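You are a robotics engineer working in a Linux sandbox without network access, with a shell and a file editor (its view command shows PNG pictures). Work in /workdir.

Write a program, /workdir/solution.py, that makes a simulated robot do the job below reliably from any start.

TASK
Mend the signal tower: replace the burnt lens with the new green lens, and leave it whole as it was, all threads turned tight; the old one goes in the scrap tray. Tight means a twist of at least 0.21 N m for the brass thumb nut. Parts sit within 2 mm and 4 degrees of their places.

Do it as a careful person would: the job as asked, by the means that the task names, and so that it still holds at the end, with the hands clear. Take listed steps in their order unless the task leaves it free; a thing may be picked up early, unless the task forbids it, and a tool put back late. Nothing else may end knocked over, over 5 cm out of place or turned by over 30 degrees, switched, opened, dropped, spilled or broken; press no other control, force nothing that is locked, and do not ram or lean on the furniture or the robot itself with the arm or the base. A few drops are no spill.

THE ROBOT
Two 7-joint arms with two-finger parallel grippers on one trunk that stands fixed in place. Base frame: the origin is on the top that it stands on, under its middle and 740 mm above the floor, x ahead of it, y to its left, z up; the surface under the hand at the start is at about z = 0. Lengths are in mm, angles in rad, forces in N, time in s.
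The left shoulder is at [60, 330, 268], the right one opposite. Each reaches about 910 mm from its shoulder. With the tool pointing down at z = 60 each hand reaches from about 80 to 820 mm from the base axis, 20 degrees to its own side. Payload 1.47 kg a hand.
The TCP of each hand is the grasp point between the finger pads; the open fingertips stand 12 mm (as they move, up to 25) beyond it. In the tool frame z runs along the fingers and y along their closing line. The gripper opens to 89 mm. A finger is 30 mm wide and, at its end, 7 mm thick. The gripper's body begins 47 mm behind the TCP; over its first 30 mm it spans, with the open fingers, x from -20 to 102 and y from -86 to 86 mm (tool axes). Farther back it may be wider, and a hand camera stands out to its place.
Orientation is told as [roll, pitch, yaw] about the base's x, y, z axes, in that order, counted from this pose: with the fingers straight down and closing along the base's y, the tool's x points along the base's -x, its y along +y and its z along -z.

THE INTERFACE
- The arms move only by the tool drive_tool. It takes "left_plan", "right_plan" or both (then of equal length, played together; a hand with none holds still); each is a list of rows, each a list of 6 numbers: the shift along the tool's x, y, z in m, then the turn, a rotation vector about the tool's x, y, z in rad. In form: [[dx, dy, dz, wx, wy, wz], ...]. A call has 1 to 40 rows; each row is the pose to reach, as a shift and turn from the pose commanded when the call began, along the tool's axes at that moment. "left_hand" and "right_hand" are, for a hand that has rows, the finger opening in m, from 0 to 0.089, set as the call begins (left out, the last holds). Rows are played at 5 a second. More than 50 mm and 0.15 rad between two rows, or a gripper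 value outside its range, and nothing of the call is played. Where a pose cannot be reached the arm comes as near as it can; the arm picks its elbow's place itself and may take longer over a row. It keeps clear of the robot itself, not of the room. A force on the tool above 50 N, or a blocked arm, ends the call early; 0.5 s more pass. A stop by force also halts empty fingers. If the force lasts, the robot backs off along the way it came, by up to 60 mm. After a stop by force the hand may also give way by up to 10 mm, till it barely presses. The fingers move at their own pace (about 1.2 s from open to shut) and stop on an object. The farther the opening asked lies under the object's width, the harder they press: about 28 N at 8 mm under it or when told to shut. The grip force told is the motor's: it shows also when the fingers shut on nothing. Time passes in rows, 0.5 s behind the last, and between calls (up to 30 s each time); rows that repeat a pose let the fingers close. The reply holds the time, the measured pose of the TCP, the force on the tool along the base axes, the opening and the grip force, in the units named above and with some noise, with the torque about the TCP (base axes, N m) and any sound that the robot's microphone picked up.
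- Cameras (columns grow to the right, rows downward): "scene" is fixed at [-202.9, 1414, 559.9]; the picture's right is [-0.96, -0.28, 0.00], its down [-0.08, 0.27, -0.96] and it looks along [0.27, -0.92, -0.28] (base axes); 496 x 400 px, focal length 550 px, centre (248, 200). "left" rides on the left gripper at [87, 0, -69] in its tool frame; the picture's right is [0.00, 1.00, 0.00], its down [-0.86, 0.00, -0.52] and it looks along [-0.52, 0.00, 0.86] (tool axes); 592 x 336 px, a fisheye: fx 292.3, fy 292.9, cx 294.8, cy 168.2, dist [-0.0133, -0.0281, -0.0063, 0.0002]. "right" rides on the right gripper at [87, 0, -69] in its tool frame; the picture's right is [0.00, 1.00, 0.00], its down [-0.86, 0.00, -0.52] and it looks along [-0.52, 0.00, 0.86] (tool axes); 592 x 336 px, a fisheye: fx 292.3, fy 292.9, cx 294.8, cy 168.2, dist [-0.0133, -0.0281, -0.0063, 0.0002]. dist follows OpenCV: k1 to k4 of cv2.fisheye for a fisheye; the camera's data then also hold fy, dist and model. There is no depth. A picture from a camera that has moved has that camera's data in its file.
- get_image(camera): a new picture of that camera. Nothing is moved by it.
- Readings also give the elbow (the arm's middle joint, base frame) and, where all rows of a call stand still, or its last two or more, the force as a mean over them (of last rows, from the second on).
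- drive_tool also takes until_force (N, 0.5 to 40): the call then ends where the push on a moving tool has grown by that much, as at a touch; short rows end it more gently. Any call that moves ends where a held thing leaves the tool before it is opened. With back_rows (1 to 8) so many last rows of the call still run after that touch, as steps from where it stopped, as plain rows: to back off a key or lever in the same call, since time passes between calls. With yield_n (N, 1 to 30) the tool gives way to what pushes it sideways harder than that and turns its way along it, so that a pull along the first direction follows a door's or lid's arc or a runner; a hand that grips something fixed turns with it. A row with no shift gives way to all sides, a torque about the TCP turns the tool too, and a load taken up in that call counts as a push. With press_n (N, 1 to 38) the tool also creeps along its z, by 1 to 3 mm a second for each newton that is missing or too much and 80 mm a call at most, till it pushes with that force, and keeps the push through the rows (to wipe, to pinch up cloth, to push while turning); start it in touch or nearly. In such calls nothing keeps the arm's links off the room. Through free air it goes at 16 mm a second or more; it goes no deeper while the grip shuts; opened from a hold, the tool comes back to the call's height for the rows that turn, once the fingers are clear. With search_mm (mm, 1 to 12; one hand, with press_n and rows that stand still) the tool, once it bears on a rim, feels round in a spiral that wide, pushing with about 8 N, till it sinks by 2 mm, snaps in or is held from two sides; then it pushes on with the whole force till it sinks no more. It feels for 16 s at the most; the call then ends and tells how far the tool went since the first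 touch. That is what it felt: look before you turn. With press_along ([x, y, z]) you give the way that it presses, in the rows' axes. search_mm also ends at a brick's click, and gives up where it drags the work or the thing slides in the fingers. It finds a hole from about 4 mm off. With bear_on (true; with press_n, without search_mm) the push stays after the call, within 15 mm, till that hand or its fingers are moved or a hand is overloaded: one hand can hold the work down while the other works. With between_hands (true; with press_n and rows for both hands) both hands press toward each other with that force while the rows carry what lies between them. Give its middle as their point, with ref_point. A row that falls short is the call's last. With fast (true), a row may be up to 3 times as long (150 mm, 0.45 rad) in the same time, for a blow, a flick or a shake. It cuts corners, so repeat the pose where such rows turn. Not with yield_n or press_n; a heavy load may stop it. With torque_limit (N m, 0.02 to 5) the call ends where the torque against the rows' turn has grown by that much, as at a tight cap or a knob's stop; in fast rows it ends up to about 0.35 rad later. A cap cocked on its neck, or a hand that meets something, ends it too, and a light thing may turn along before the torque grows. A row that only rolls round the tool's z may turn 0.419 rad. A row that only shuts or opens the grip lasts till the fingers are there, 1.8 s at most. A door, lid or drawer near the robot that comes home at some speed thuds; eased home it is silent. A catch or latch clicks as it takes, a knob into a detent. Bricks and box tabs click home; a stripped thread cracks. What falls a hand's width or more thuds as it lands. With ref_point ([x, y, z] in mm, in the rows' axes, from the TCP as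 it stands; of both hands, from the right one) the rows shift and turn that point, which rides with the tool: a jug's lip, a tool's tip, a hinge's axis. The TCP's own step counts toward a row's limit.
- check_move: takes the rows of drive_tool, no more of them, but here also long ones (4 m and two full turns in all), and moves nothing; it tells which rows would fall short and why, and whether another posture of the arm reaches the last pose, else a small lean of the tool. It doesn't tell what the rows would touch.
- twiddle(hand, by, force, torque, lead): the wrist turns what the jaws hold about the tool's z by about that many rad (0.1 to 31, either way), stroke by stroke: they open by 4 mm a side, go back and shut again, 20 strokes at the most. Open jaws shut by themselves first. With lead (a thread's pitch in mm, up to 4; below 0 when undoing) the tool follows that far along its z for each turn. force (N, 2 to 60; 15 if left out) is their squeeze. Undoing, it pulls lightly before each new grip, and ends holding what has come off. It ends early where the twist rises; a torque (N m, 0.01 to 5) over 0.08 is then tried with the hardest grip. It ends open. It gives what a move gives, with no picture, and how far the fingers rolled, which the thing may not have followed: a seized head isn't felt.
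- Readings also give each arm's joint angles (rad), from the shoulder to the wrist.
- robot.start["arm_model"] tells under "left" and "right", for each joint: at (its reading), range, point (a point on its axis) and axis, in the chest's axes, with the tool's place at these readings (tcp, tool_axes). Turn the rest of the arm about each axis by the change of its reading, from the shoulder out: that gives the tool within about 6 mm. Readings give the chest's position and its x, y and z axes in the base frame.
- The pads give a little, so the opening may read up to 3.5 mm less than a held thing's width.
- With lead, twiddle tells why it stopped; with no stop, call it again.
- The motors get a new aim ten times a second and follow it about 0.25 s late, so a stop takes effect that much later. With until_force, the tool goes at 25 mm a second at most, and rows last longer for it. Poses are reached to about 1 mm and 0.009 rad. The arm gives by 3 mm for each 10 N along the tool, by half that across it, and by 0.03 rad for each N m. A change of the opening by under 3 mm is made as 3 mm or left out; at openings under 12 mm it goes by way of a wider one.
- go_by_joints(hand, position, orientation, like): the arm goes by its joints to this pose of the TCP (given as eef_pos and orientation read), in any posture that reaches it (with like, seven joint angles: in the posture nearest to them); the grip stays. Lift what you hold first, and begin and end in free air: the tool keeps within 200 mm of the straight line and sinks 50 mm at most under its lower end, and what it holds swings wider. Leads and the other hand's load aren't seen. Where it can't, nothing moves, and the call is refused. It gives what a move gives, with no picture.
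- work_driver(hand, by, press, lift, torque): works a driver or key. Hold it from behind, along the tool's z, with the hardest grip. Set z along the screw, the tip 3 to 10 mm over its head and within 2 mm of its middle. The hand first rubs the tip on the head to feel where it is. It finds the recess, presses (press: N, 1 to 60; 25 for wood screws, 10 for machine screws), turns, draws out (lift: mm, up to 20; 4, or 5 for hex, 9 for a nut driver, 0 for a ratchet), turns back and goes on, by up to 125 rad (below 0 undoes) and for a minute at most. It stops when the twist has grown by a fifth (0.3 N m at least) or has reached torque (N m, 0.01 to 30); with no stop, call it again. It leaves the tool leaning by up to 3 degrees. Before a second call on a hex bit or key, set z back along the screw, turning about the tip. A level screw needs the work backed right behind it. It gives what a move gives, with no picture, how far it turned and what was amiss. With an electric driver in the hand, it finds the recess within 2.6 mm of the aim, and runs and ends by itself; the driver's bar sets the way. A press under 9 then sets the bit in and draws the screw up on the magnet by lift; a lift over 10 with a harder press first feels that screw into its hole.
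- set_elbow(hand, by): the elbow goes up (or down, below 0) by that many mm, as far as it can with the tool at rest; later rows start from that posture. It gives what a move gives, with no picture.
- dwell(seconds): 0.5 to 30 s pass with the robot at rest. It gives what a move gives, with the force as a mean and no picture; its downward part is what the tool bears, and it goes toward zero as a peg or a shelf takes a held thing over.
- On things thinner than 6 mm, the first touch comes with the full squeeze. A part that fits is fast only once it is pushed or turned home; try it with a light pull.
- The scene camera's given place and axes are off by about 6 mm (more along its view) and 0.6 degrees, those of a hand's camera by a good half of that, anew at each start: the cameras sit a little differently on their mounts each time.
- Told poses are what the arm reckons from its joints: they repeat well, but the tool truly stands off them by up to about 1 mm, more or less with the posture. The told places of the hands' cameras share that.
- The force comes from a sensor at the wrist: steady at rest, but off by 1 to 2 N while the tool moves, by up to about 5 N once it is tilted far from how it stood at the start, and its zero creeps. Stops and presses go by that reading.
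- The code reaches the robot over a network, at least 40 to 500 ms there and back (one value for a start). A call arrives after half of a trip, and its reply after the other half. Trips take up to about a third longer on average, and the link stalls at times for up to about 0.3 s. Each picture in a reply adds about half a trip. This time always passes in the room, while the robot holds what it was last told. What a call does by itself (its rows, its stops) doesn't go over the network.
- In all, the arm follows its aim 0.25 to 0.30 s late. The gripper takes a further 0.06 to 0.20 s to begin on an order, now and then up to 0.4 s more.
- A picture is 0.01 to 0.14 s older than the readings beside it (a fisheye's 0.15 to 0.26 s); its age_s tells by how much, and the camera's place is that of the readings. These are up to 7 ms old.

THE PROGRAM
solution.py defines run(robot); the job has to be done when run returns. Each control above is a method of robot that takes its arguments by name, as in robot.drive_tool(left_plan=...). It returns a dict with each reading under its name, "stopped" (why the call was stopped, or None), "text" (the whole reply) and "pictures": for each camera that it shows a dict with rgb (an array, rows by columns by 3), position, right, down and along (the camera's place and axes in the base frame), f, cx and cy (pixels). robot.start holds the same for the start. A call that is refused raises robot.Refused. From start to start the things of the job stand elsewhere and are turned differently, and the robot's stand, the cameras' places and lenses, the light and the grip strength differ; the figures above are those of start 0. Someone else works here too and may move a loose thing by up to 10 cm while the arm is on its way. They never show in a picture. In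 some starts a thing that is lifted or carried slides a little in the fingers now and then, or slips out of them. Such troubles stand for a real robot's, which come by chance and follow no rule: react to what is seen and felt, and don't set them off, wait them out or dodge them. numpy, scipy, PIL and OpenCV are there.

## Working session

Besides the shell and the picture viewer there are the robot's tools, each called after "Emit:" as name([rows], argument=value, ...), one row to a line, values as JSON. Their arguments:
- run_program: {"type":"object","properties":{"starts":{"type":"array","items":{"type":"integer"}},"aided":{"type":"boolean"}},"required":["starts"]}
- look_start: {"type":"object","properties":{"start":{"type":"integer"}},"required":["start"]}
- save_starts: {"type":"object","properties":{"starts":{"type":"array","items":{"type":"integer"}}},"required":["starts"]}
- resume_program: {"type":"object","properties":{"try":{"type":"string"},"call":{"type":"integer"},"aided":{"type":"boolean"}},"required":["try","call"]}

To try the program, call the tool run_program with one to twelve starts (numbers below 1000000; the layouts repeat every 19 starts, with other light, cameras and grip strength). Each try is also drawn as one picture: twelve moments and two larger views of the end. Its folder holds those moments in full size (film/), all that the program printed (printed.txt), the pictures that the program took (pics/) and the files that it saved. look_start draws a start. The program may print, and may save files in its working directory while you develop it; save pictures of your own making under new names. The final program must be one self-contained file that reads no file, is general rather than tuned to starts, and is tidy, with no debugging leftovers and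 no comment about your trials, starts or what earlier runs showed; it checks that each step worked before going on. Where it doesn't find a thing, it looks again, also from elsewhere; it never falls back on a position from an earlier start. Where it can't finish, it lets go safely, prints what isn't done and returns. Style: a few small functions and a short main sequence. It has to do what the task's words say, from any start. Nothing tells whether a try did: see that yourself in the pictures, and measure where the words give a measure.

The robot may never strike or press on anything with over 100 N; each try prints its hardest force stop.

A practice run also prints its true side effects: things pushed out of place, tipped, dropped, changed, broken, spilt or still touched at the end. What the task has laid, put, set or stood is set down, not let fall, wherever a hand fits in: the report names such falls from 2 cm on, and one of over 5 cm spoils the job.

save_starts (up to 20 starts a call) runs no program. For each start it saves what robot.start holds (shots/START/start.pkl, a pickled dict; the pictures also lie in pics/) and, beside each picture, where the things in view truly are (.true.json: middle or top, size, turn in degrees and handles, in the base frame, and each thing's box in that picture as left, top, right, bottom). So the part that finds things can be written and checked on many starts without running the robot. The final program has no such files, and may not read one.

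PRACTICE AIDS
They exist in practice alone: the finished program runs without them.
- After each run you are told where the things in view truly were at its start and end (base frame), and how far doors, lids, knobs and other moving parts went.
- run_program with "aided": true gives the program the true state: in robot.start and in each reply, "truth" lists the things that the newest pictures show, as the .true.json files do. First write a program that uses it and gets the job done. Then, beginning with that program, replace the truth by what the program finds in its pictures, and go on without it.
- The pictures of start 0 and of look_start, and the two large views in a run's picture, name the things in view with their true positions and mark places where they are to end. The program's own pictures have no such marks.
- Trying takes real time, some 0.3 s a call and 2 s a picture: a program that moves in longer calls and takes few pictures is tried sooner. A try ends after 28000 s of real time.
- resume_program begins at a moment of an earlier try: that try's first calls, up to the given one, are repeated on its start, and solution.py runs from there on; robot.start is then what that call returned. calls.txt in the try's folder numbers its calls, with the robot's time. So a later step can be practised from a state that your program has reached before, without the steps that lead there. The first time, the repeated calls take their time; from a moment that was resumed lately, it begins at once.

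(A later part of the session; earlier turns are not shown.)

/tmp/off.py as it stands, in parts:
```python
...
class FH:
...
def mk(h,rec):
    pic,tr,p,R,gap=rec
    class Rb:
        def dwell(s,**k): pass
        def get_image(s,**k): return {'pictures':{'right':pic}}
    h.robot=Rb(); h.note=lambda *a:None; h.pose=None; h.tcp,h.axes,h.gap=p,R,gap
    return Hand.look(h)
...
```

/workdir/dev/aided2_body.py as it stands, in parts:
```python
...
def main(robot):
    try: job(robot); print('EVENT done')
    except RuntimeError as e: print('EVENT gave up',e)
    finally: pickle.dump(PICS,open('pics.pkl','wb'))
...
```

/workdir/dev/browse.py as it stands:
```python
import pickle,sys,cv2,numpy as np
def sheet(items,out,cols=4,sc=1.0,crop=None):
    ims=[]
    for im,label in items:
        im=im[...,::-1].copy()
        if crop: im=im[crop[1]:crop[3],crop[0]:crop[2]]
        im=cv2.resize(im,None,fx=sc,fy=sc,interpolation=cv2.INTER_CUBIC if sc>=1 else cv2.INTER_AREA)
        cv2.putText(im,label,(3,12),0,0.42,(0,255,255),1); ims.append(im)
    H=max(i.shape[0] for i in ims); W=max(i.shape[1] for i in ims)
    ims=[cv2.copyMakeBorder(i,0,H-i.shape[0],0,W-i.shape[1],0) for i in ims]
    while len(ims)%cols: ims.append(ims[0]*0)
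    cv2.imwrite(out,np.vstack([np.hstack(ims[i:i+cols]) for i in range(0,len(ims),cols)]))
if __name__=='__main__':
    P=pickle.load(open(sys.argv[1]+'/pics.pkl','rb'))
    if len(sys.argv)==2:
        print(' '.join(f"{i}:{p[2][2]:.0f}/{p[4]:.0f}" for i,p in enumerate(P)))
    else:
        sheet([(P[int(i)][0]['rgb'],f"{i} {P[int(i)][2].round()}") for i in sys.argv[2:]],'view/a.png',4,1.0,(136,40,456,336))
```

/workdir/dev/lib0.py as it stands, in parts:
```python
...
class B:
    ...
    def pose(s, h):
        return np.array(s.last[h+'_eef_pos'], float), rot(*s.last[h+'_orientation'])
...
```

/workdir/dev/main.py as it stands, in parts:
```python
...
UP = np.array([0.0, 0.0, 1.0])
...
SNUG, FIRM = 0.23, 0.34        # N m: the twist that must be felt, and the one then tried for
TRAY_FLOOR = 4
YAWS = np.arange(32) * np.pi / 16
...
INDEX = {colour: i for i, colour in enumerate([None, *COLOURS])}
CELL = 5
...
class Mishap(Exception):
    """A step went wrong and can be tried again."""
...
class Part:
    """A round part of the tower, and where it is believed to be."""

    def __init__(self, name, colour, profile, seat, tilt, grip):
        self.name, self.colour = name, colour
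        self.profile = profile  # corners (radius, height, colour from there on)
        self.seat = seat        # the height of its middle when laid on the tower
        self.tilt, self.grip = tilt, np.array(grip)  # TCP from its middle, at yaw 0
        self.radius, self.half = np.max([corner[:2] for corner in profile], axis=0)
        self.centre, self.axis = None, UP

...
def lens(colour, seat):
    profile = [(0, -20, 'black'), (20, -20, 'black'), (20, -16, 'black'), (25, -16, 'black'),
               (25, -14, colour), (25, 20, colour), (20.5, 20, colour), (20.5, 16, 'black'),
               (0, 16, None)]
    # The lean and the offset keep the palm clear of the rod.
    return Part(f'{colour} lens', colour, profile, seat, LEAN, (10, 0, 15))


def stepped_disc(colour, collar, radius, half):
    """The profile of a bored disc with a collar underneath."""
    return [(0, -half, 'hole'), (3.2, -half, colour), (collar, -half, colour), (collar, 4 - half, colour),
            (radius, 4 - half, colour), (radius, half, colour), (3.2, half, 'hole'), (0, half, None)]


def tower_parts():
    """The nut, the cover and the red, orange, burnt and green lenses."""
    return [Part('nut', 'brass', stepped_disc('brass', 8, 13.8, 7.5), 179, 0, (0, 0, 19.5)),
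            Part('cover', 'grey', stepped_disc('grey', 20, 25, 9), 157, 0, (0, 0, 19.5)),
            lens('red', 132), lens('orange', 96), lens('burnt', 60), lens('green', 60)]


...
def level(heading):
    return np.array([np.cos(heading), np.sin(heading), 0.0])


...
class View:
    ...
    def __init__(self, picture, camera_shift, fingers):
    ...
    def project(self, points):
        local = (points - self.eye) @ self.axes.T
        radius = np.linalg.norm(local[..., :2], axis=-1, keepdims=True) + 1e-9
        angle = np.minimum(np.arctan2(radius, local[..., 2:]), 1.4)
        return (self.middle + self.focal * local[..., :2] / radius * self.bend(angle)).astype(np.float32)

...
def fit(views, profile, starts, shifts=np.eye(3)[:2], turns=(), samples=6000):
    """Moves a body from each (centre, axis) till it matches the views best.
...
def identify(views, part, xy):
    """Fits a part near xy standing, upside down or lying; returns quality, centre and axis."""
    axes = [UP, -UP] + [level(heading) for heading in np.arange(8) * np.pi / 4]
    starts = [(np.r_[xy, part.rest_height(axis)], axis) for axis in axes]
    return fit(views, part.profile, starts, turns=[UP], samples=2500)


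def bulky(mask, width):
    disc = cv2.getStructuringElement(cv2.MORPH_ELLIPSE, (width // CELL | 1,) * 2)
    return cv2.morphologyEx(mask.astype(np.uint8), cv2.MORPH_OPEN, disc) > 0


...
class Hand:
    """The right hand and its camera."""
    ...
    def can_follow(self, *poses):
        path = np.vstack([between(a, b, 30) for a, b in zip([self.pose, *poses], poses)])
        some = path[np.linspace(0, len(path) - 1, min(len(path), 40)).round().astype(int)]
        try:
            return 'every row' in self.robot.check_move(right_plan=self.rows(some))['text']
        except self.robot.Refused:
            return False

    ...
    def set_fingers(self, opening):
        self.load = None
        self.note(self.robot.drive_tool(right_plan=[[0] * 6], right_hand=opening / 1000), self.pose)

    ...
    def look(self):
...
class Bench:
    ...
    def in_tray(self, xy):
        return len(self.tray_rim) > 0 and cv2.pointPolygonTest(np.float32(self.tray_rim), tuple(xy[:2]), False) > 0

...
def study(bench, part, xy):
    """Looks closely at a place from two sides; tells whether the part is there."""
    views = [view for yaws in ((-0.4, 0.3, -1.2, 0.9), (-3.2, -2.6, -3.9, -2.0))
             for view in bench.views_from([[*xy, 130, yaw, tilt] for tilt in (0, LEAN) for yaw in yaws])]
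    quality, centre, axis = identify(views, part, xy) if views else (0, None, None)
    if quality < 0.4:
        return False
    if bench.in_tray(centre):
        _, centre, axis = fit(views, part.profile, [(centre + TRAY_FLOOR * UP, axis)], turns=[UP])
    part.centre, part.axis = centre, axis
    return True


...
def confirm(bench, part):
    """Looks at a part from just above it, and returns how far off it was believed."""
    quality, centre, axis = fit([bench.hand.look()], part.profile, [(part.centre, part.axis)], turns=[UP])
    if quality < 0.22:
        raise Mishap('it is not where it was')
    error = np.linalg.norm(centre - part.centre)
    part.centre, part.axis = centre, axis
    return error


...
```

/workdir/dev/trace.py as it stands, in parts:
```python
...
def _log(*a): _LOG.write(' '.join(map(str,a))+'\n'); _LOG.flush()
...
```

```bash
cd /workdir; python3 - <<'EOF'
s=open('dev/main.py').read()
def rep(a,b,n=1):
    global s
    assert s.count(a)==n,(s.count(a),a)
    s=s.replace(a,b)
rep("""    def __init__(self, name, colour, profile, seat, tilt, grip):
        self.name, self.colour = name, colour
""","""    def __init__(self, name, colour, profile, seat, tilt, grip, collar=None):
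        self.name, self.colour, self.collar = name, colour, collar
""")
a=s.index("def stepped_disc"); b=s.index("def tower_parts")
s=s[:a]+'''def disc(name, colour, seat, radius, half, collar, bevel):
    """A bored disc with a narrower collar underneath."""
    profile = [(0, -half, 'hole'), (BORE, -half, colour), (collar, -half, colour), (collar, 4 - half, colour),
               (radius, 4 - half, colour), (radius, half - bevel, colour), (radius - bevel, half - bevel, colour),
               (radius - bevel, half, colour), (BORE, half, 'hole'), (0, half, None)]
    return Part(name, colour, profile, seat, 0, (0, 0, 19.5), collar)


'''+s[b:]
a=s.index("    return [Part('nut'"); b=s.index("            lens('red', 132)")
s=s[:a]+"""    return [disc('nut', 'brass', 179, radius=13.8, half=7.5, collar=8, bevel=0),
            disc('cover', 'grey', 157, radius=25, half=9, collar=20, bevel=2.5),
"""+s[b:]
rep("TRAY_FLOOR = 4","BORE = 3.2\nTRAY_FLOOR = 4")
rep("""    disc = cv2.getStructuringElement(cv2.MORPH_ELLIPSE, (width // CELL | 1,) * 2)
    return cv2.morphologyEx(mask.astype(np.uint8), cv2.MORPH_OPEN, disc) > 0""","""    circle = cv2.getStructuringElement(cv2.MORPH_ELLIPSE, (width // CELL | 1,) * 2)
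    return cv2.morphologyEx(mask.astype(np.uint8), cv2.MORPH_OPEN, circle) > 0""")
rep("""def bulky(mask, width):""",'''def collar_shows(view, part, centre):
    """Whether the rim of a flat disc's collar is seen around its bore, as when it is upside down."""
    face = [(7, part.half, part.colour), (BORE, part.half, 'hole'), (0, part.half, None)]
    top = fit([view], face, [(centre, UP)])[1] + part.half * UP
    rings = top + np.multiply.outer(part.collar + np.linspace(-1.5, 1.5, 5), [level(a) for a in np.arange(96) * np.pi / 48])
    brightness = cv2.remap(view.tone, view.project(rings), None, cv2.INTER_LINEAR)[..., 2]
    return np.ptp(brightness.reshape(5, 12, 8).mean(2), axis=0).mean() > 0.075


def refine(views, part, centre, axis):
    """Fits a part that is about there; returns quality, centre and axis."""
    quality, centre, axis = fit(views, part.profile, [(centre, axis)], turns=[UP])
    if part.collar and abs(axis[2]) > 0.7:
        axis = -UP if any(collar_shows(view, part, centre) for view in views) else UP
        return fit(views, part.profile, [(centre, axis)])
    return quality, centre, axis


def bulky(mask, width):''')
rep("""    if bench.in_tray(centre):
        _, centre, axis = fit(views, part.profile, [(centre + TRAY_FLOOR * UP, axis)], turns=[UP])
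    part.centre, part.axis = centre, axis
""","""    _, part.centre, part.axis = refine(views, part, centre + bench.in_tray(centre) * TRAY_FLOOR * UP, axis)
""")
rep("fit([bench.hand.look()], part.profile, [(part.centre, part.axis)], turns=[UP])","refine([bench.hand.look()], part, part.centre, part.axis)")
open('dev/main.py','w').write(s)
EOF
cat > dev/drops.py <<'EOF'


# ---- practice only: forced drops
_move=Hand.move; _RNG=[]; _LEFT=[3]
def _dropping(s,*poses,**k):
    if not _RNG: _RNG.append(np.random.default_rng(int(abs(s.robot.start['right_eef_pos'][0])*10)))
    r=_RNG[0]
    if s.load is not None and len(poses)>3 and _LEFT[0] and r.random()<0.3:
        _LEFT[0]-=1; _move(s,*poses[:r.integers(2,len(poses)+1)],**k)
        if s.pose[2]>90 and np.linalg.norm(s.pose[:2]-_B[0].tower)>60:
            p=s.pose+[0,0,0,0,r.uniform(0,0.5)]
            if s.can_follow(p): _move(s,p)
        s.set_fingers(s.width+16); _log('EVENT forced drop at',s.pose); raise Mishap('dropped')
    return _move(s,*poses,**k)
Hand.move=_dropping
EOF
cat dev/main.py dev/trace.py dev/drops.py > solution.py; python3 -c "import solution"; cat > dev/ev.sh <<'EOF'
#!/bin/bash
# events with the sightings that follow them
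for d in "$@"; do echo "--- $d"; awk '/^EVENT/{n=1} n&&/^(EVENT|SEE (study|cand|confirm|rod))/{print} /^SEE rod/{n=0}' $d/log.txt | sed -E 's/ +/ /g; s/array//g; s/\. / /g; s/SEE //' | cut -c1-150; done
EOF
chmod +x dev/ev.sh
```

```text
(no output)
```

Emit:
run_program(starts=[95,96,97,103,104,105,106,107], aided=true)

```text
start 95: the program ran to its end; ended at 745 s after 406 calls; force stops 0; side effects: none; picture: runs/027_start95/film.png
truly, at the start (base frame, mm): green lens middle [60.0, 106.0, 20.0], turned -24.0 degrees; orange lens middle [185.0, 150.0, 96.0], turned -90.0 degrees; red lens middle [185.0, 150.0, 132.0], turned -90.0 degrees; grey tower cover middle [185.0, 150.0, 157.0], turned -90.0 degrees; brass thumb nut middle [185.0, 150.0, 173.0], turned -90.0 degrees; burnt lens middle [185.0, 150.0, 60.0], turned -90.0 degrees; scrap tray top [274.0, -138.0, 4.0], turned -106.0 degrees; leaflet middle [425.0, 445.0, 133.0], turned -89.0 degrees
truly, at the end (base frame, mm): green lens middle [60.0, 106.0, 20.0], turned -24.0 degrees; orange lens middle [185.0, 150.0, 96.0], turned -90.0 degrees; red lens middle [185.0, 150.0, 132.0], turned -90.0 degrees; grey tower cover middle [185.0, 150.0, 157.0], turned -87.0 degrees; brass thumb nut middle [366.0, 55.0, 14.0], turned 123.0 degrees; burnt lens middle [185.0, 150.0, 60.0], turned -90.0 degrees; scrap tray top [274.0, -140.0, 4.0], turned -105.0 degrees; leaflet middle [425.0, 445.0, 133.0], turned -89.0 degrees; scrap tray middle [274.0, -140.0, 18.0], turned -105.0 degrees
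The nut: dropped; trying again.
The nut: the fingers met something; trying again.
The nut: stopped in row 9 (right hand): the arm was blocked; the commanded pose is now the measured one; trying again.
Stopped, as the nut could not be moved. Not done: set the nut aside; set the cover aside; set the red lens aside; set the orange lens aside; scrap the burnt lens; fit the green lens; fit the orange lens; fit the red lens; fit the cover; fit and tighten the nut

start 96: the program ran to its end; ended at 939 s after 497 calls; force stops 0; side effects: none; picture: runs/027_start96/film.png
truly, at the start (base frame, mm): green lens middle [150.0, -129.0, 20.0], turned -4.0 degrees; orange lens middle [185.0, 150.0, 96.0], turned -90.0 degrees; red lens middle [185.0, 150.0, 132.0], turned -90.0 degrees; grey tower cover middle [185.0, 150.0, 157.0], turned -90.0 degrees; brass thumb nut middle [185.0, 150.0, 173.0], turned -90.0 degrees; burnt lens middle [185.0, 150.0, 60.0], turned -90.0 degrees; scrap tray top [290.0, -143.0, 4.0], turned -99.0 degrees; leaflet middle [411.0, 466.0, 133.0], turned -88.0 degrees
truly, at the end (base frame, mm): green lens middle [150.0, -129.0, 20.0], turned -4.0 degrees; orange lens middle [379.0, 70.0, 20.0], turned -90.0 degrees; red lens middle [335.0, 145.0, 20.0], turned -101.0 degrees; grey tower cover middle [290.0, 56.0, 9.0], turned 147.0 degrees; brass thumb nut middle [201.0, 10.0, 8.0], turned 154.0 degrees; burnt lens middle [226.0, -33.0, 25.0], turned 158.0 degrees; scrap tray top [290.0, -143.0, 4.0], turned -99.0 degrees; leaflet middle [411.0, 466.0, 133.0], turned -88.0 degrees; scrap tray middle [290.0, -143.0, 18.0], turned -99.0 degrees
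The cover: dropped; trying again.
The cover: the arm cannot reach it; trying again.
The cover: the arm cannot reach it; trying again.
The cover: the arm cannot reach it; trying again.
The cover: the arm cannot reach it; trying again.
The burnt lens: dropped; trying again.
Stopped, as the burnt lens was not found. Not done: scrap the burnt lens; fit the green lens; fit the orange lens; fit the red lens; fit the cover; fit and tighten the nut

start 97: the program ran to its end; ended at 427 s after 166 calls; force stops 1, the hardest at 50 N; side effects: none; picture: runs/027_start97/film.png
truly, at the start (base frame, mm): green lens middle [297.0, 184.0, 20.0], turned 64.0 degrees; orange lens middle [185.0, 200.0, 96.0], turned -90.0 degrees; red lens middle [185.0, 200.0, 132.0], turned -90.0 degrees; grey tower cover middle [185.0, 200.0, 157.0], turned -90.0 degrees; brass thumb nut middle [185.0, 200.0, 173.0], turned -90.0 degrees; burnt lens middle [185.0, 200.0, 60.0], turned -90.0 degrees; scrap tray top [169.0, -38.0, 4.0], turned -80.0 degrees; scrap tray middle [169.0, -38.0, 18.0], turned -80.0 degrees; leaflet middle [351.0, 520.0, 133.0], turned -73.0 degrees
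truly, at the end (base frame, mm): green lens middle [297.0, 184.0, 20.0], turned 64.0 degrees; orange lens middle [185.0, 200.0, 96.0], turned -90.0 degrees; red lens middle [185.0, 200.0, 132.0], turned -90.0 degrees; grey tower cover middle [185.0, 200.0, 157.0], turned -90.0 degrees; brass thumb nut middle [513.0, -73.0, 8.0], turned -10.0 degrees; burnt lens middle [185.0, 200.0, 60.0], turned -90.0 degrees; scrap tray top [169.0, -38.0, 4.0], turned -80.0 degrees; leaflet middle [351.0, 520.0, 133.0], turned -73.0 degrees; scrap tray middle [169.0, -38.0, 18.0], turned -80.0 degrees
The nut: dropped; trying again.
Stopped, as the nut was not found. Not done: set the nut aside; set the cover aside; set the red lens aside; set the orange lens aside; scrap the burnt lens; fit the green lens; fit the orange lens; fit the red lens; fit the cover; fit and tighten the nut

start 103: the program ran to its end; ended at 486 s after 185 calls; force stops 0; side effects: st red on the floor; picture: runs/027_start103/film.png
truly, at the start (base frame, mm): green lens middle [131.0, 72.0, 20.0], turned 105.0 degrees; orange lens middle [185.0, 200.0, 96.0], turned -90.0 degrees; red lens middle [185.0, 200.0, 132.0], turned -90.0 degrees; grey tower cover middle [185.0, 200.0, 157.0], turned -90.0 degrees; brass thumb nut middle [185.0, 200.0, 173.0], turned -90.0 degrees; burnt lens middle [185.0, 200.0, 60.0], turned -90.0 degrees; scrap tray top [152.0, -109.0, 4.0], turned -150.0 degrees; leaflet middle [361.0, 550.0, 133.0], turned -105.0 degrees
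truly, at the end (base frame, mm): green lens middle [131.0, 72.0, 20.0], turned 105.0 degrees; orange lens middle [185.0, 200.0, 96.0], turned -90.0 degrees; red lens middle [31.0, -1973.0, -715.0], turned 87.0 degrees; grey tower cover middle [246.0, 61.0, 9.0], turned -32.0 degrees; brass thumb nut middle [320.0, 161.0, 8.0], turned 48.0 degrees; burnt lens middle [185.0, 200.0, 60.0], turned -90.0 degrees; scrap tray top [152.0, -109.0, 4.0], turned -150.0 degrees; scrap tray middle [152.0, -109.0, 18.0], turned -150.0 degrees; leaflet middle [361.0, 550.0, 133.0], turned -105.0 degrees
The red lens: dropped; trying again.
The red lens: the arm cannot reach it; trying again.
Stopped, as row 1 steps farther than a row can; nothing moved. Not done: set the red lens aside; set the orange lens aside; scrap the burnt lens; fit the green lens; fit the orange lens; fit the red lens; fit the cover; fit and tighten the nut
(max(hand.pose[2], 330)))
    ~~~~~~~~~^^^^^^^^^^^^^^^^^^^^^^^^^^^^^^^^^^^^^^^^
  File "solution.py", line 956, in _dropping
    return _move(s,*poses,**k)
  File "solution.py", line 322, in move
    reply = self.robot.drive_tool(right_plan=self.rows(stretch), **guard)
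  File "solution.py", line 891, in call
    try: o=f(**kw)
           ~^^^^^^
           ~~~~~~~~~~~~^^
Refused: row 1 steps farther than a row can; nothing moved

start 104: the simulator could not run this start; take another

start 105: the program ran to its end; ended at 638 s after 369 calls; force stops 0; side effects: none; picture: runs/027_start105/film.png
truly, at the start (base frame, mm): green lens middle [206.0, 24.0, 20.0], turned 42.0 degrees; orange lens middle [135.0, 150.0, 96.0], turned -90.0 degrees; red lens middle [135.0, 150.0, 132.0], turned -90.0 degrees; grey tower cover middle [135.0, 150.0, 157.0], turned -90.0 degrees; brass thumb nut middle [135.0, 150.0, 173.0], turned -90.0 degrees; burnt lens middle [135.0, 150.0, 60.0], turned -90.0 degrees; scrap tray top [43.0, -145.0, 4.0], turned -10.0 degrees; leaflet middle [315.0, 488.0, 133.0], turned -76.0 degrees
truly, at the end (base frame, mm): green lens middle [206.0, 24.0, 20.0], turned 42.0 degrees; orange lens middle [135.0, 150.0, 96.0], turned -90.0 degrees; red lens middle [135.0, 150.0, 132.0], turned -90.0 degrees; grey tower cover middle [135.0, 150.0, 157.0], turned -90.0 degrees; brass thumb nut middle [306.0, -95.0, 14.0], turned 34.0 degrees; burnt lens middle [135.0, 150.0, 60.0], turned -90.0 degrees; scrap tray top [43.0, -145.0, 4.0], turned -10.0 degrees; leaflet middle [315.0, 488.0, 133.0], turned -76.0 degrees; scrap tray middle [43.0, -145.0, 18.0], turned -10.0 degrees
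The nut: dropped; trying again.
Stopped, as the nut could not be moved. Not done: set the nut aside; set the cover aside; set the red lens aside; set the orange lens aside; scrap the burnt lens; fit the green lens; fit the orange lens; fit the red lens; fit the cover; fit and tighten the nut

start 106: the program ran to its end; ended at 646 s after 280 calls; force stops 0; side effects: none; picture: runs/027_start106/film.png
truly, at the start (base frame, mm): green lens middle [327.0, 186.0, 20.0], turned 175.0 degrees; orange lens middle [185.0, 200.0, 96.0], turned -90.0 degrees; red lens middle [185.0, 200.0, 132.0], turned -90.0 degrees; grey tower cover middle [185.0, 200.0, 157.0], turned -90.0 degrees; brass thumb nut middle [185.0, 200.0, 173.0], turned -90.0 degrees; burnt lens middle [185.0, 200.0, 60.0], turned -90.0 degrees; scrap tray top [216.0, -72.0, 4.0], turned -52.0 degrees; leaflet middle [327.0, 576.0, 133.0], turned -105.0 degrees; scrap tray middle [216.0, -72.0, 18.0], turned -52.0 degrees
truly, at the end (base frame, mm): green lens middle [185.0, 199.0, 60.0], turned 172.0 degrees; orange lens middle [271.0, 178.0, 25.0], turned -4.0 degrees; red lens middle [380.0, 115.0, 20.0], turned -102.0 degrees; grey tower cover middle [305.0, 25.0, 9.0], turned -93.0 degrees; brass thumb nut middle [290.0, 100.0, 8.0], turned -168.0 degrees; burnt lens middle [213.0, -72.0, 24.0], turned -22.0 degrees; scrap tray top [216.0, -72.0, 4.0], turned -52.0 degrees; leaflet middle [327.0, 576.0, 133.0], turned -105.0 degrees
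The orange lens: it slipped out of the fingers; trying again.
The orange lens: dropped; trying again.
Stopped, as the orange lens was not found. Not done: fit the orange lens; fit the red lens; fit the cover; fit and tighten the nut

start 107: the program ran to its end; ended at 550 s after 210 calls; force stops 0; side effects: none; picture: runs/027_start107/film.png
truly, at the start (base frame, mm): green lens middle [118.0, 66.0, 20.0], turned -110.0 degrees; orange lens middle [185.0, 200.0, 96.0], turned -90.0 degrees; red lens middle [185.0, 200.0, 132.0], turned -90.0 degrees; grey tower cover middle [185.0, 200.0, 157.0], turned -90.0 degrees; brass thumb nut middle [185.0, 200.0, 173.0], turned -90.0 degrees; burnt lens middle [185.0, 200.0, 60.0], turned -90.0 degrees; scrap tray top [136.0, -160.0, 4.0], turned 81.0 degrees; leaflet middle [409.0, 429.0, 133.0], turned -86.0 degrees
truly, at the end (base frame, mm): green lens middle [118.0, 66.0, 20.0], turned -110.0 degrees; orange lens middle [339.0, 45.0, 25.0], turned -60.0 degrees; red lens middle [200.0, -5.0, 20.0], turned -90.0 degrees; grey tower cover middle [304.0, 114.0, 9.0], turned 0.0 degrees; brass thumb nut middle [245.0, 70.0, 8.0], turned -124.0 degrees; burnt lens middle [185.0, 200.0, 60.0], turned -90.0 degrees; scrap tray top [136.0, -160.0, 4.0], turned 81.0 degrees; leaflet middle [409.0, 429.0, 133.0], turned -86.0 degrees
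The orange lens: it slipped out of the fingers; trying again.
Stopped, as the orange lens was not found. Not done: set the orange lens aside; scrap the burnt lens; fit the green lens; fit the orange lens; fit the red lens; fit the cover; fit and tighten the nut
```

```bash
cd /workdir; ls -d runs/024_start85 runs/027_start104 2>&1; ls runs/027_start104 2>&1; dev/ev.sh runs/027_start105 | head -24; dev/ev.sh runs/027_start107 runs/027_start106 runs/027_start97| head -70
```

```text
ls: cannot access 'runs/024_start85': No such file or directory
ls: cannot access 'runs/027_start104': No such file or directory
ls: cannot access 'runs/027_start104': No such file or directory
--- runs/027_start105
EVENT forced drop at [260.93 131.98 100 -0.93 0.38]
EVENT set_aside nut dropped
cand nut [([242., 174.]), ([131., 149.])]
study nut True [241.62 175.88 7.5 ] [-0 -0 -1.] q 0.85 err [ 0.62 -0.12 -0.5 ] tilt 180
confirm nut [241.88 175.62 7.5 ] [-0 -0 -1.] moved 0.4 q 0.49 err [ 0.88 -0.38 -0.5 ] tilt 180
confirm nut [305.65 -96.1 13.84] [-0.55 0.84 0 ] moved 1.4 q 0.76 err [ 1.65 -0.1 -0.16] tilt 90
confirm nut [305.02 -95.6 13.84] [-0.55 0.84 0 ] moved 0.8 q 0.91 err [ 1.02 0.4 -0.16] tilt 90
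confirm nut [312.29 -90.86 13.81] [-0.54 0.84 0 ] moved 8.6 q 0.9 err [ 1.29 0.14 -0.19] tilt 90
confirm nut [312.29 -90.61 13.81] [-0.58 0.82 0 ] moved 0.2 q 0.92 err [ 1.29 0.39 -0.19] tilt 90
confirm nut [304.92 -95.38 13.8 ] [-0.55 0.83 0 ] moved 0.2 q 0.9 err [ 0.92 -0.38 -0.2 ] tilt 90
confirm nut [304.92 -94.88 13.8 ] [-0.59 0.81 0 ] moved 0.5 q 0.9 err [ 0.92 0.12 -0.2 ] tilt 90
confirm nut [305.92 -95.32 13.84] [-0.52 0.85 0 ] moved 0.6 q 0.89 err [ 0.92 -0.32 -0.16] tilt 90
confirm nut [305.92 -95.32 13.84] [-0.54 0.84 0 ] moved 0.0 q 0.9 err [ 0.92 -0.32 -0.16] tilt 90
confirm nut [306.14 -93.63 13.81] [-0.58 0.82 0 ] moved 1.4 q 0.9 err [ 0.14 0.37 -0.19] tilt 90
confirm nut [306.64 -93.63 13.81] [-0.54 0.84 0 ] moved 0.5 q 0.9 err [ 0.64 0.37 -0.19] tilt 90
confirm nut [305.75 -94.03 13.8 ] [-0.55 0.84 0 ] moved 0.8 q 0.91 err [ 0.75 -0.03 -0.2 ] tilt 90
confirm nut [306 -93.91 13.8 ] [-0.57 0.82 0 ] moved 0.3 q 0.91 err [ 1 0.09 -0.2 ] tilt 90
confirm nut [305.16 -94.29 13.8 ] [-0.58 0.81 0 ] moved 0.4 q 0.91 err [ 0.16 -0.29 -0.2 ] tilt 90
confirm nut [305.16 -94.04 13.8 ] [-0.56 0.83 0 ] moved 0.2 q 0.88 err [ 0.16 -0.04 -0.2 ] tilt 90
confirm nut [305.21 -95 13.82] [-0.53 0.85 0 ] moved 0.3 q 0.9 err [ 0.21 -0 -0.18] tilt 90
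confirm nut [305.21 -95 13.82] [-0.56 0.83 0 ] moved 0.0 q 0.9 err [ 0.21 -0 -0.18] tilt 90
confirm nut [305.4 -94.52 13.83] [-0.52 0.85 0 ] moved 0.3 q 0.89 err [ 0.4 0.48 -0.17] tilt 90
confirm nut [305.53 -94.52 13.83] [-0.52 0.85 0 ] moved 0.1 q 0.9 err [ 0.53 0.48 -0.17] tilt 90
--- runs/027_start107
EVENT set_aside orange lens it slipped out of the fingers
cand orange lens [([351., 58.])]
study orange lens False None [0 0 1.] q 0.21 
cand orange lens []
cand orange lens []
cand orange lens []
EVENT locate orange lens the orange lens was not found
--- runs/027_start106
EVENT pick orange lens it slipped out of the fingers
rod orange lens -1.2 was 0.4 q 0.63 [185.0, 200.0, 96.0]
EVENT forced drop at [270.13 112.15 100 -1.06 1 ]
EVENT mount orange lens dropped
cand orange lens [([269., 175.])]
study orange lens False None [0 0 1.] q -0.04 
cand orange lens []
cand orange lens []
cand orange lens []
EVENT locate orange lens the orange lens was not found
--- runs/027_start97
EVENT forced drop at [212.36 165.22 242.5 -0.76 0 ]
EVENT set_aside nut dropped
cand nut [([517., -76.])]
study nut False None [0 0 1.] q -0.37 
cand nut []
cand nut [([512., -78.]), ([195., 198.])]
study nut False None [0 0 1.] q 0.3 
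study nut False None [0 0 1.] q -0.48 
cand nut []
EVENT locate nut the nut was not found
```

```bash
cd /workdir; cat > /tmp/st.py <<'EOF'
import sys; sys.path.insert(0,'/tmp')
from off import *
from browse import sheet
PAL=np.array([(0,0,0),(200,180,130),(40,40,90),(255,255,255),(150,160,190),(230,200,40),(120,80,30),(255,140,0),(255,0,0),(0,200,0)],np.uint8)
NAMES=['brass thumb nut','grey tower cover','red lens','orange lens','burnt lens','green lens']
def load(d):
    P=pickle.load(open(d+'/pics.pkl','rb')); B=pickle.load(open(d+'/bench.pkl','rb')); h=FH(); h.camera_shift=B['shift']; h.table_tone=B['tone']; return P,h,B
if __name__=='__main__':
  it=[]
  for a in sys.argv[1:]:
    d,pi,lo=a.split(':'); P,h,B=load(glob.glob('runs/'+d+'*')[0]); part=tower_parts()[int(pi)]; n=0
    for i,r in enumerate(P):
        t=r[1].get(NAMES[int(pi)])
        if i>=int(lo) and n<2 and t and t['centre'][2]<45 and np.linalg.norm(np.array(t['centre'])-r[2])<200 and np.linalg.norm((np.array(t['centre'])-r[2])[:2])<60:
            v=mk(h,r); c=np.array(t['centre']); u=v.project(c).astype(int); k=int((part.radius+25)*300/np.linalg.norm(c-v.eye)); sl=np.s_[max(0,u[1]-k):u[1]+k,u[0]-k:u[0]+k]
            m=v.match.copy(); m[0]=0.001; m[INDEX['hole']]=0; n+=1
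            it+=[(cv2.resize(r[0]['rgb'][sl],(300,300),interpolation=cv2.INTER_CUBIC),f"{d}:{i} tilt{t['tilt']} {c}"),(cv2.resize(PAL[m.argmax(0)][sl],(300,300),interpolation=cv2.INTER_NEAREST),'')]
            print(d,i,identify([v],part,c[:2]))
  sheet(it,'view/a.png',4,1)
EOF
python3 /tmp/st.py 027_start107:3:20 027_start106:3:31 027_start96:4:40 && echo ok; dev/ev.sh runs/027_start96 | cut -c1-130
```

```text
027_start107 27 (np.float64(0.38423817359033846), array([337.25,  45.12,  25.  ]), array([0.81, 0.59, 0.  ]))
027_start107 28 (np.float64(0.2512753966317353), array([340.5,  45. ,  25. ]), array([0.89, 0.45, 0.  ]))
027_start106 35 (np.float64(-0.15739591596518343), array([272.  , 176.38,  25.  ]), array([0.03, 1.  , 0.  ]))
027_start106 36 (np.float64(0.0301229796496279), array([271.62, 177.  ,  25.  ]), array([0.11, 0.99, 0.  ]))
027_start96 64 (np.float64(-0.012076235173803712), array([225.  , -34.75,  25.  ]), array([0.37, 0.93, 0.  ]))
027_start96 65 (np.float64(-0.14240034771086996), array([227., -35.,  25.]), array([0.43, 0.9 , 0.  ]))
ok
--- runs/027_start96
EVENT forced drop at [237.35 102.28 242.8 -1.18 0.31]
EVENT set_aside cover dropped
cand cover [([198., 100.]), ([153., 177.]), ([303., 116.]), ([ 19., 465.])]
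study cover True [199.75 106.25 25 ] [-0.22 0.98 0 ] q 0.82 err [-105.25 -11.75 16 ] tilt 0
EVENT pick cover the arm cannot reach it
cand cover [([ -2., -40.]), ([197., 98.]), ([304., 117.]), ([ 29., -306.])]
study cover False None [-0.22 0.98 0 ] q 0.74 
study cover True [192.62 106.12 25 ] [-0.2 0.98 0 ] q 0.66 err [-112.38 -11.88 16 ] tilt 0
EVENT pick cover the arm cannot reach it
cand cover [([154., 178.]), ([303., 117.]), ([194., 97.]), ([ -88., -259.])]
study cover True [169.12 196 25 ] [ 0.17 -0.99 0 ] q 0.94 err [-135.88 78 16 ] tilt 0
EVENT pick cover the arm cannot reach it
cand cover [([197., 98.]), ([303., 116.]), ([204., 193.]), ([ 35., -313.])]
study cover True [195.75 108 25 ] [-0.2 0.98 0 ] q 0.73 err [-109.25 -10 16 ] tilt 0
EVENT pick cover the arm cannot reach it
cand cover [([ 38., -17.]), ([195., 100.]), ([303., 117.]), ([ 44., -396.])]
study cover False None [-0.2 0.98 0 ] q 0.32 
study cover False None [-0.2 0.98 0 ] q 0.29 
study cover True [304.12 117.12 9 ] [0 0 1.] q 0.86 err [-0.88 -0.88 0 ] tilt 0
confirm cover [304.25 117.62 9 ] [0 0 1.] moved 0.5 q 0.87 err [-0.75 -0.38 0 ] tilt 0
confirm cover [289.25 54.95 9.09] [0 0 1.] moved 0.5 q 0.89 err [-0.75 -1.05 0.09] tilt 0
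rod red lens 1.5 was 99 q 0.59 [185.0, 150.0, 132.0]
EVENT forced drop at [271.37 -69.75 100 -0.41 0.95]
EVENT scrap burnt lens dropped
cand burnt lens [([222., -44.]), ([397., 50.])]
study burnt lens False None [0 0 1.] q -0.0 
study burnt lens False None [0 0 1.] q -0.16 
cand burnt lens [([-120., -209.])]
study burnt lens False None [0 0 1.] q 0.0 
cand burnt lens []
cand burnt lens [([404., 61.])]
study burnt lens False None [0 0 1.] q -0.22 
EVENT locate burnt lens the burnt lens was not found
```

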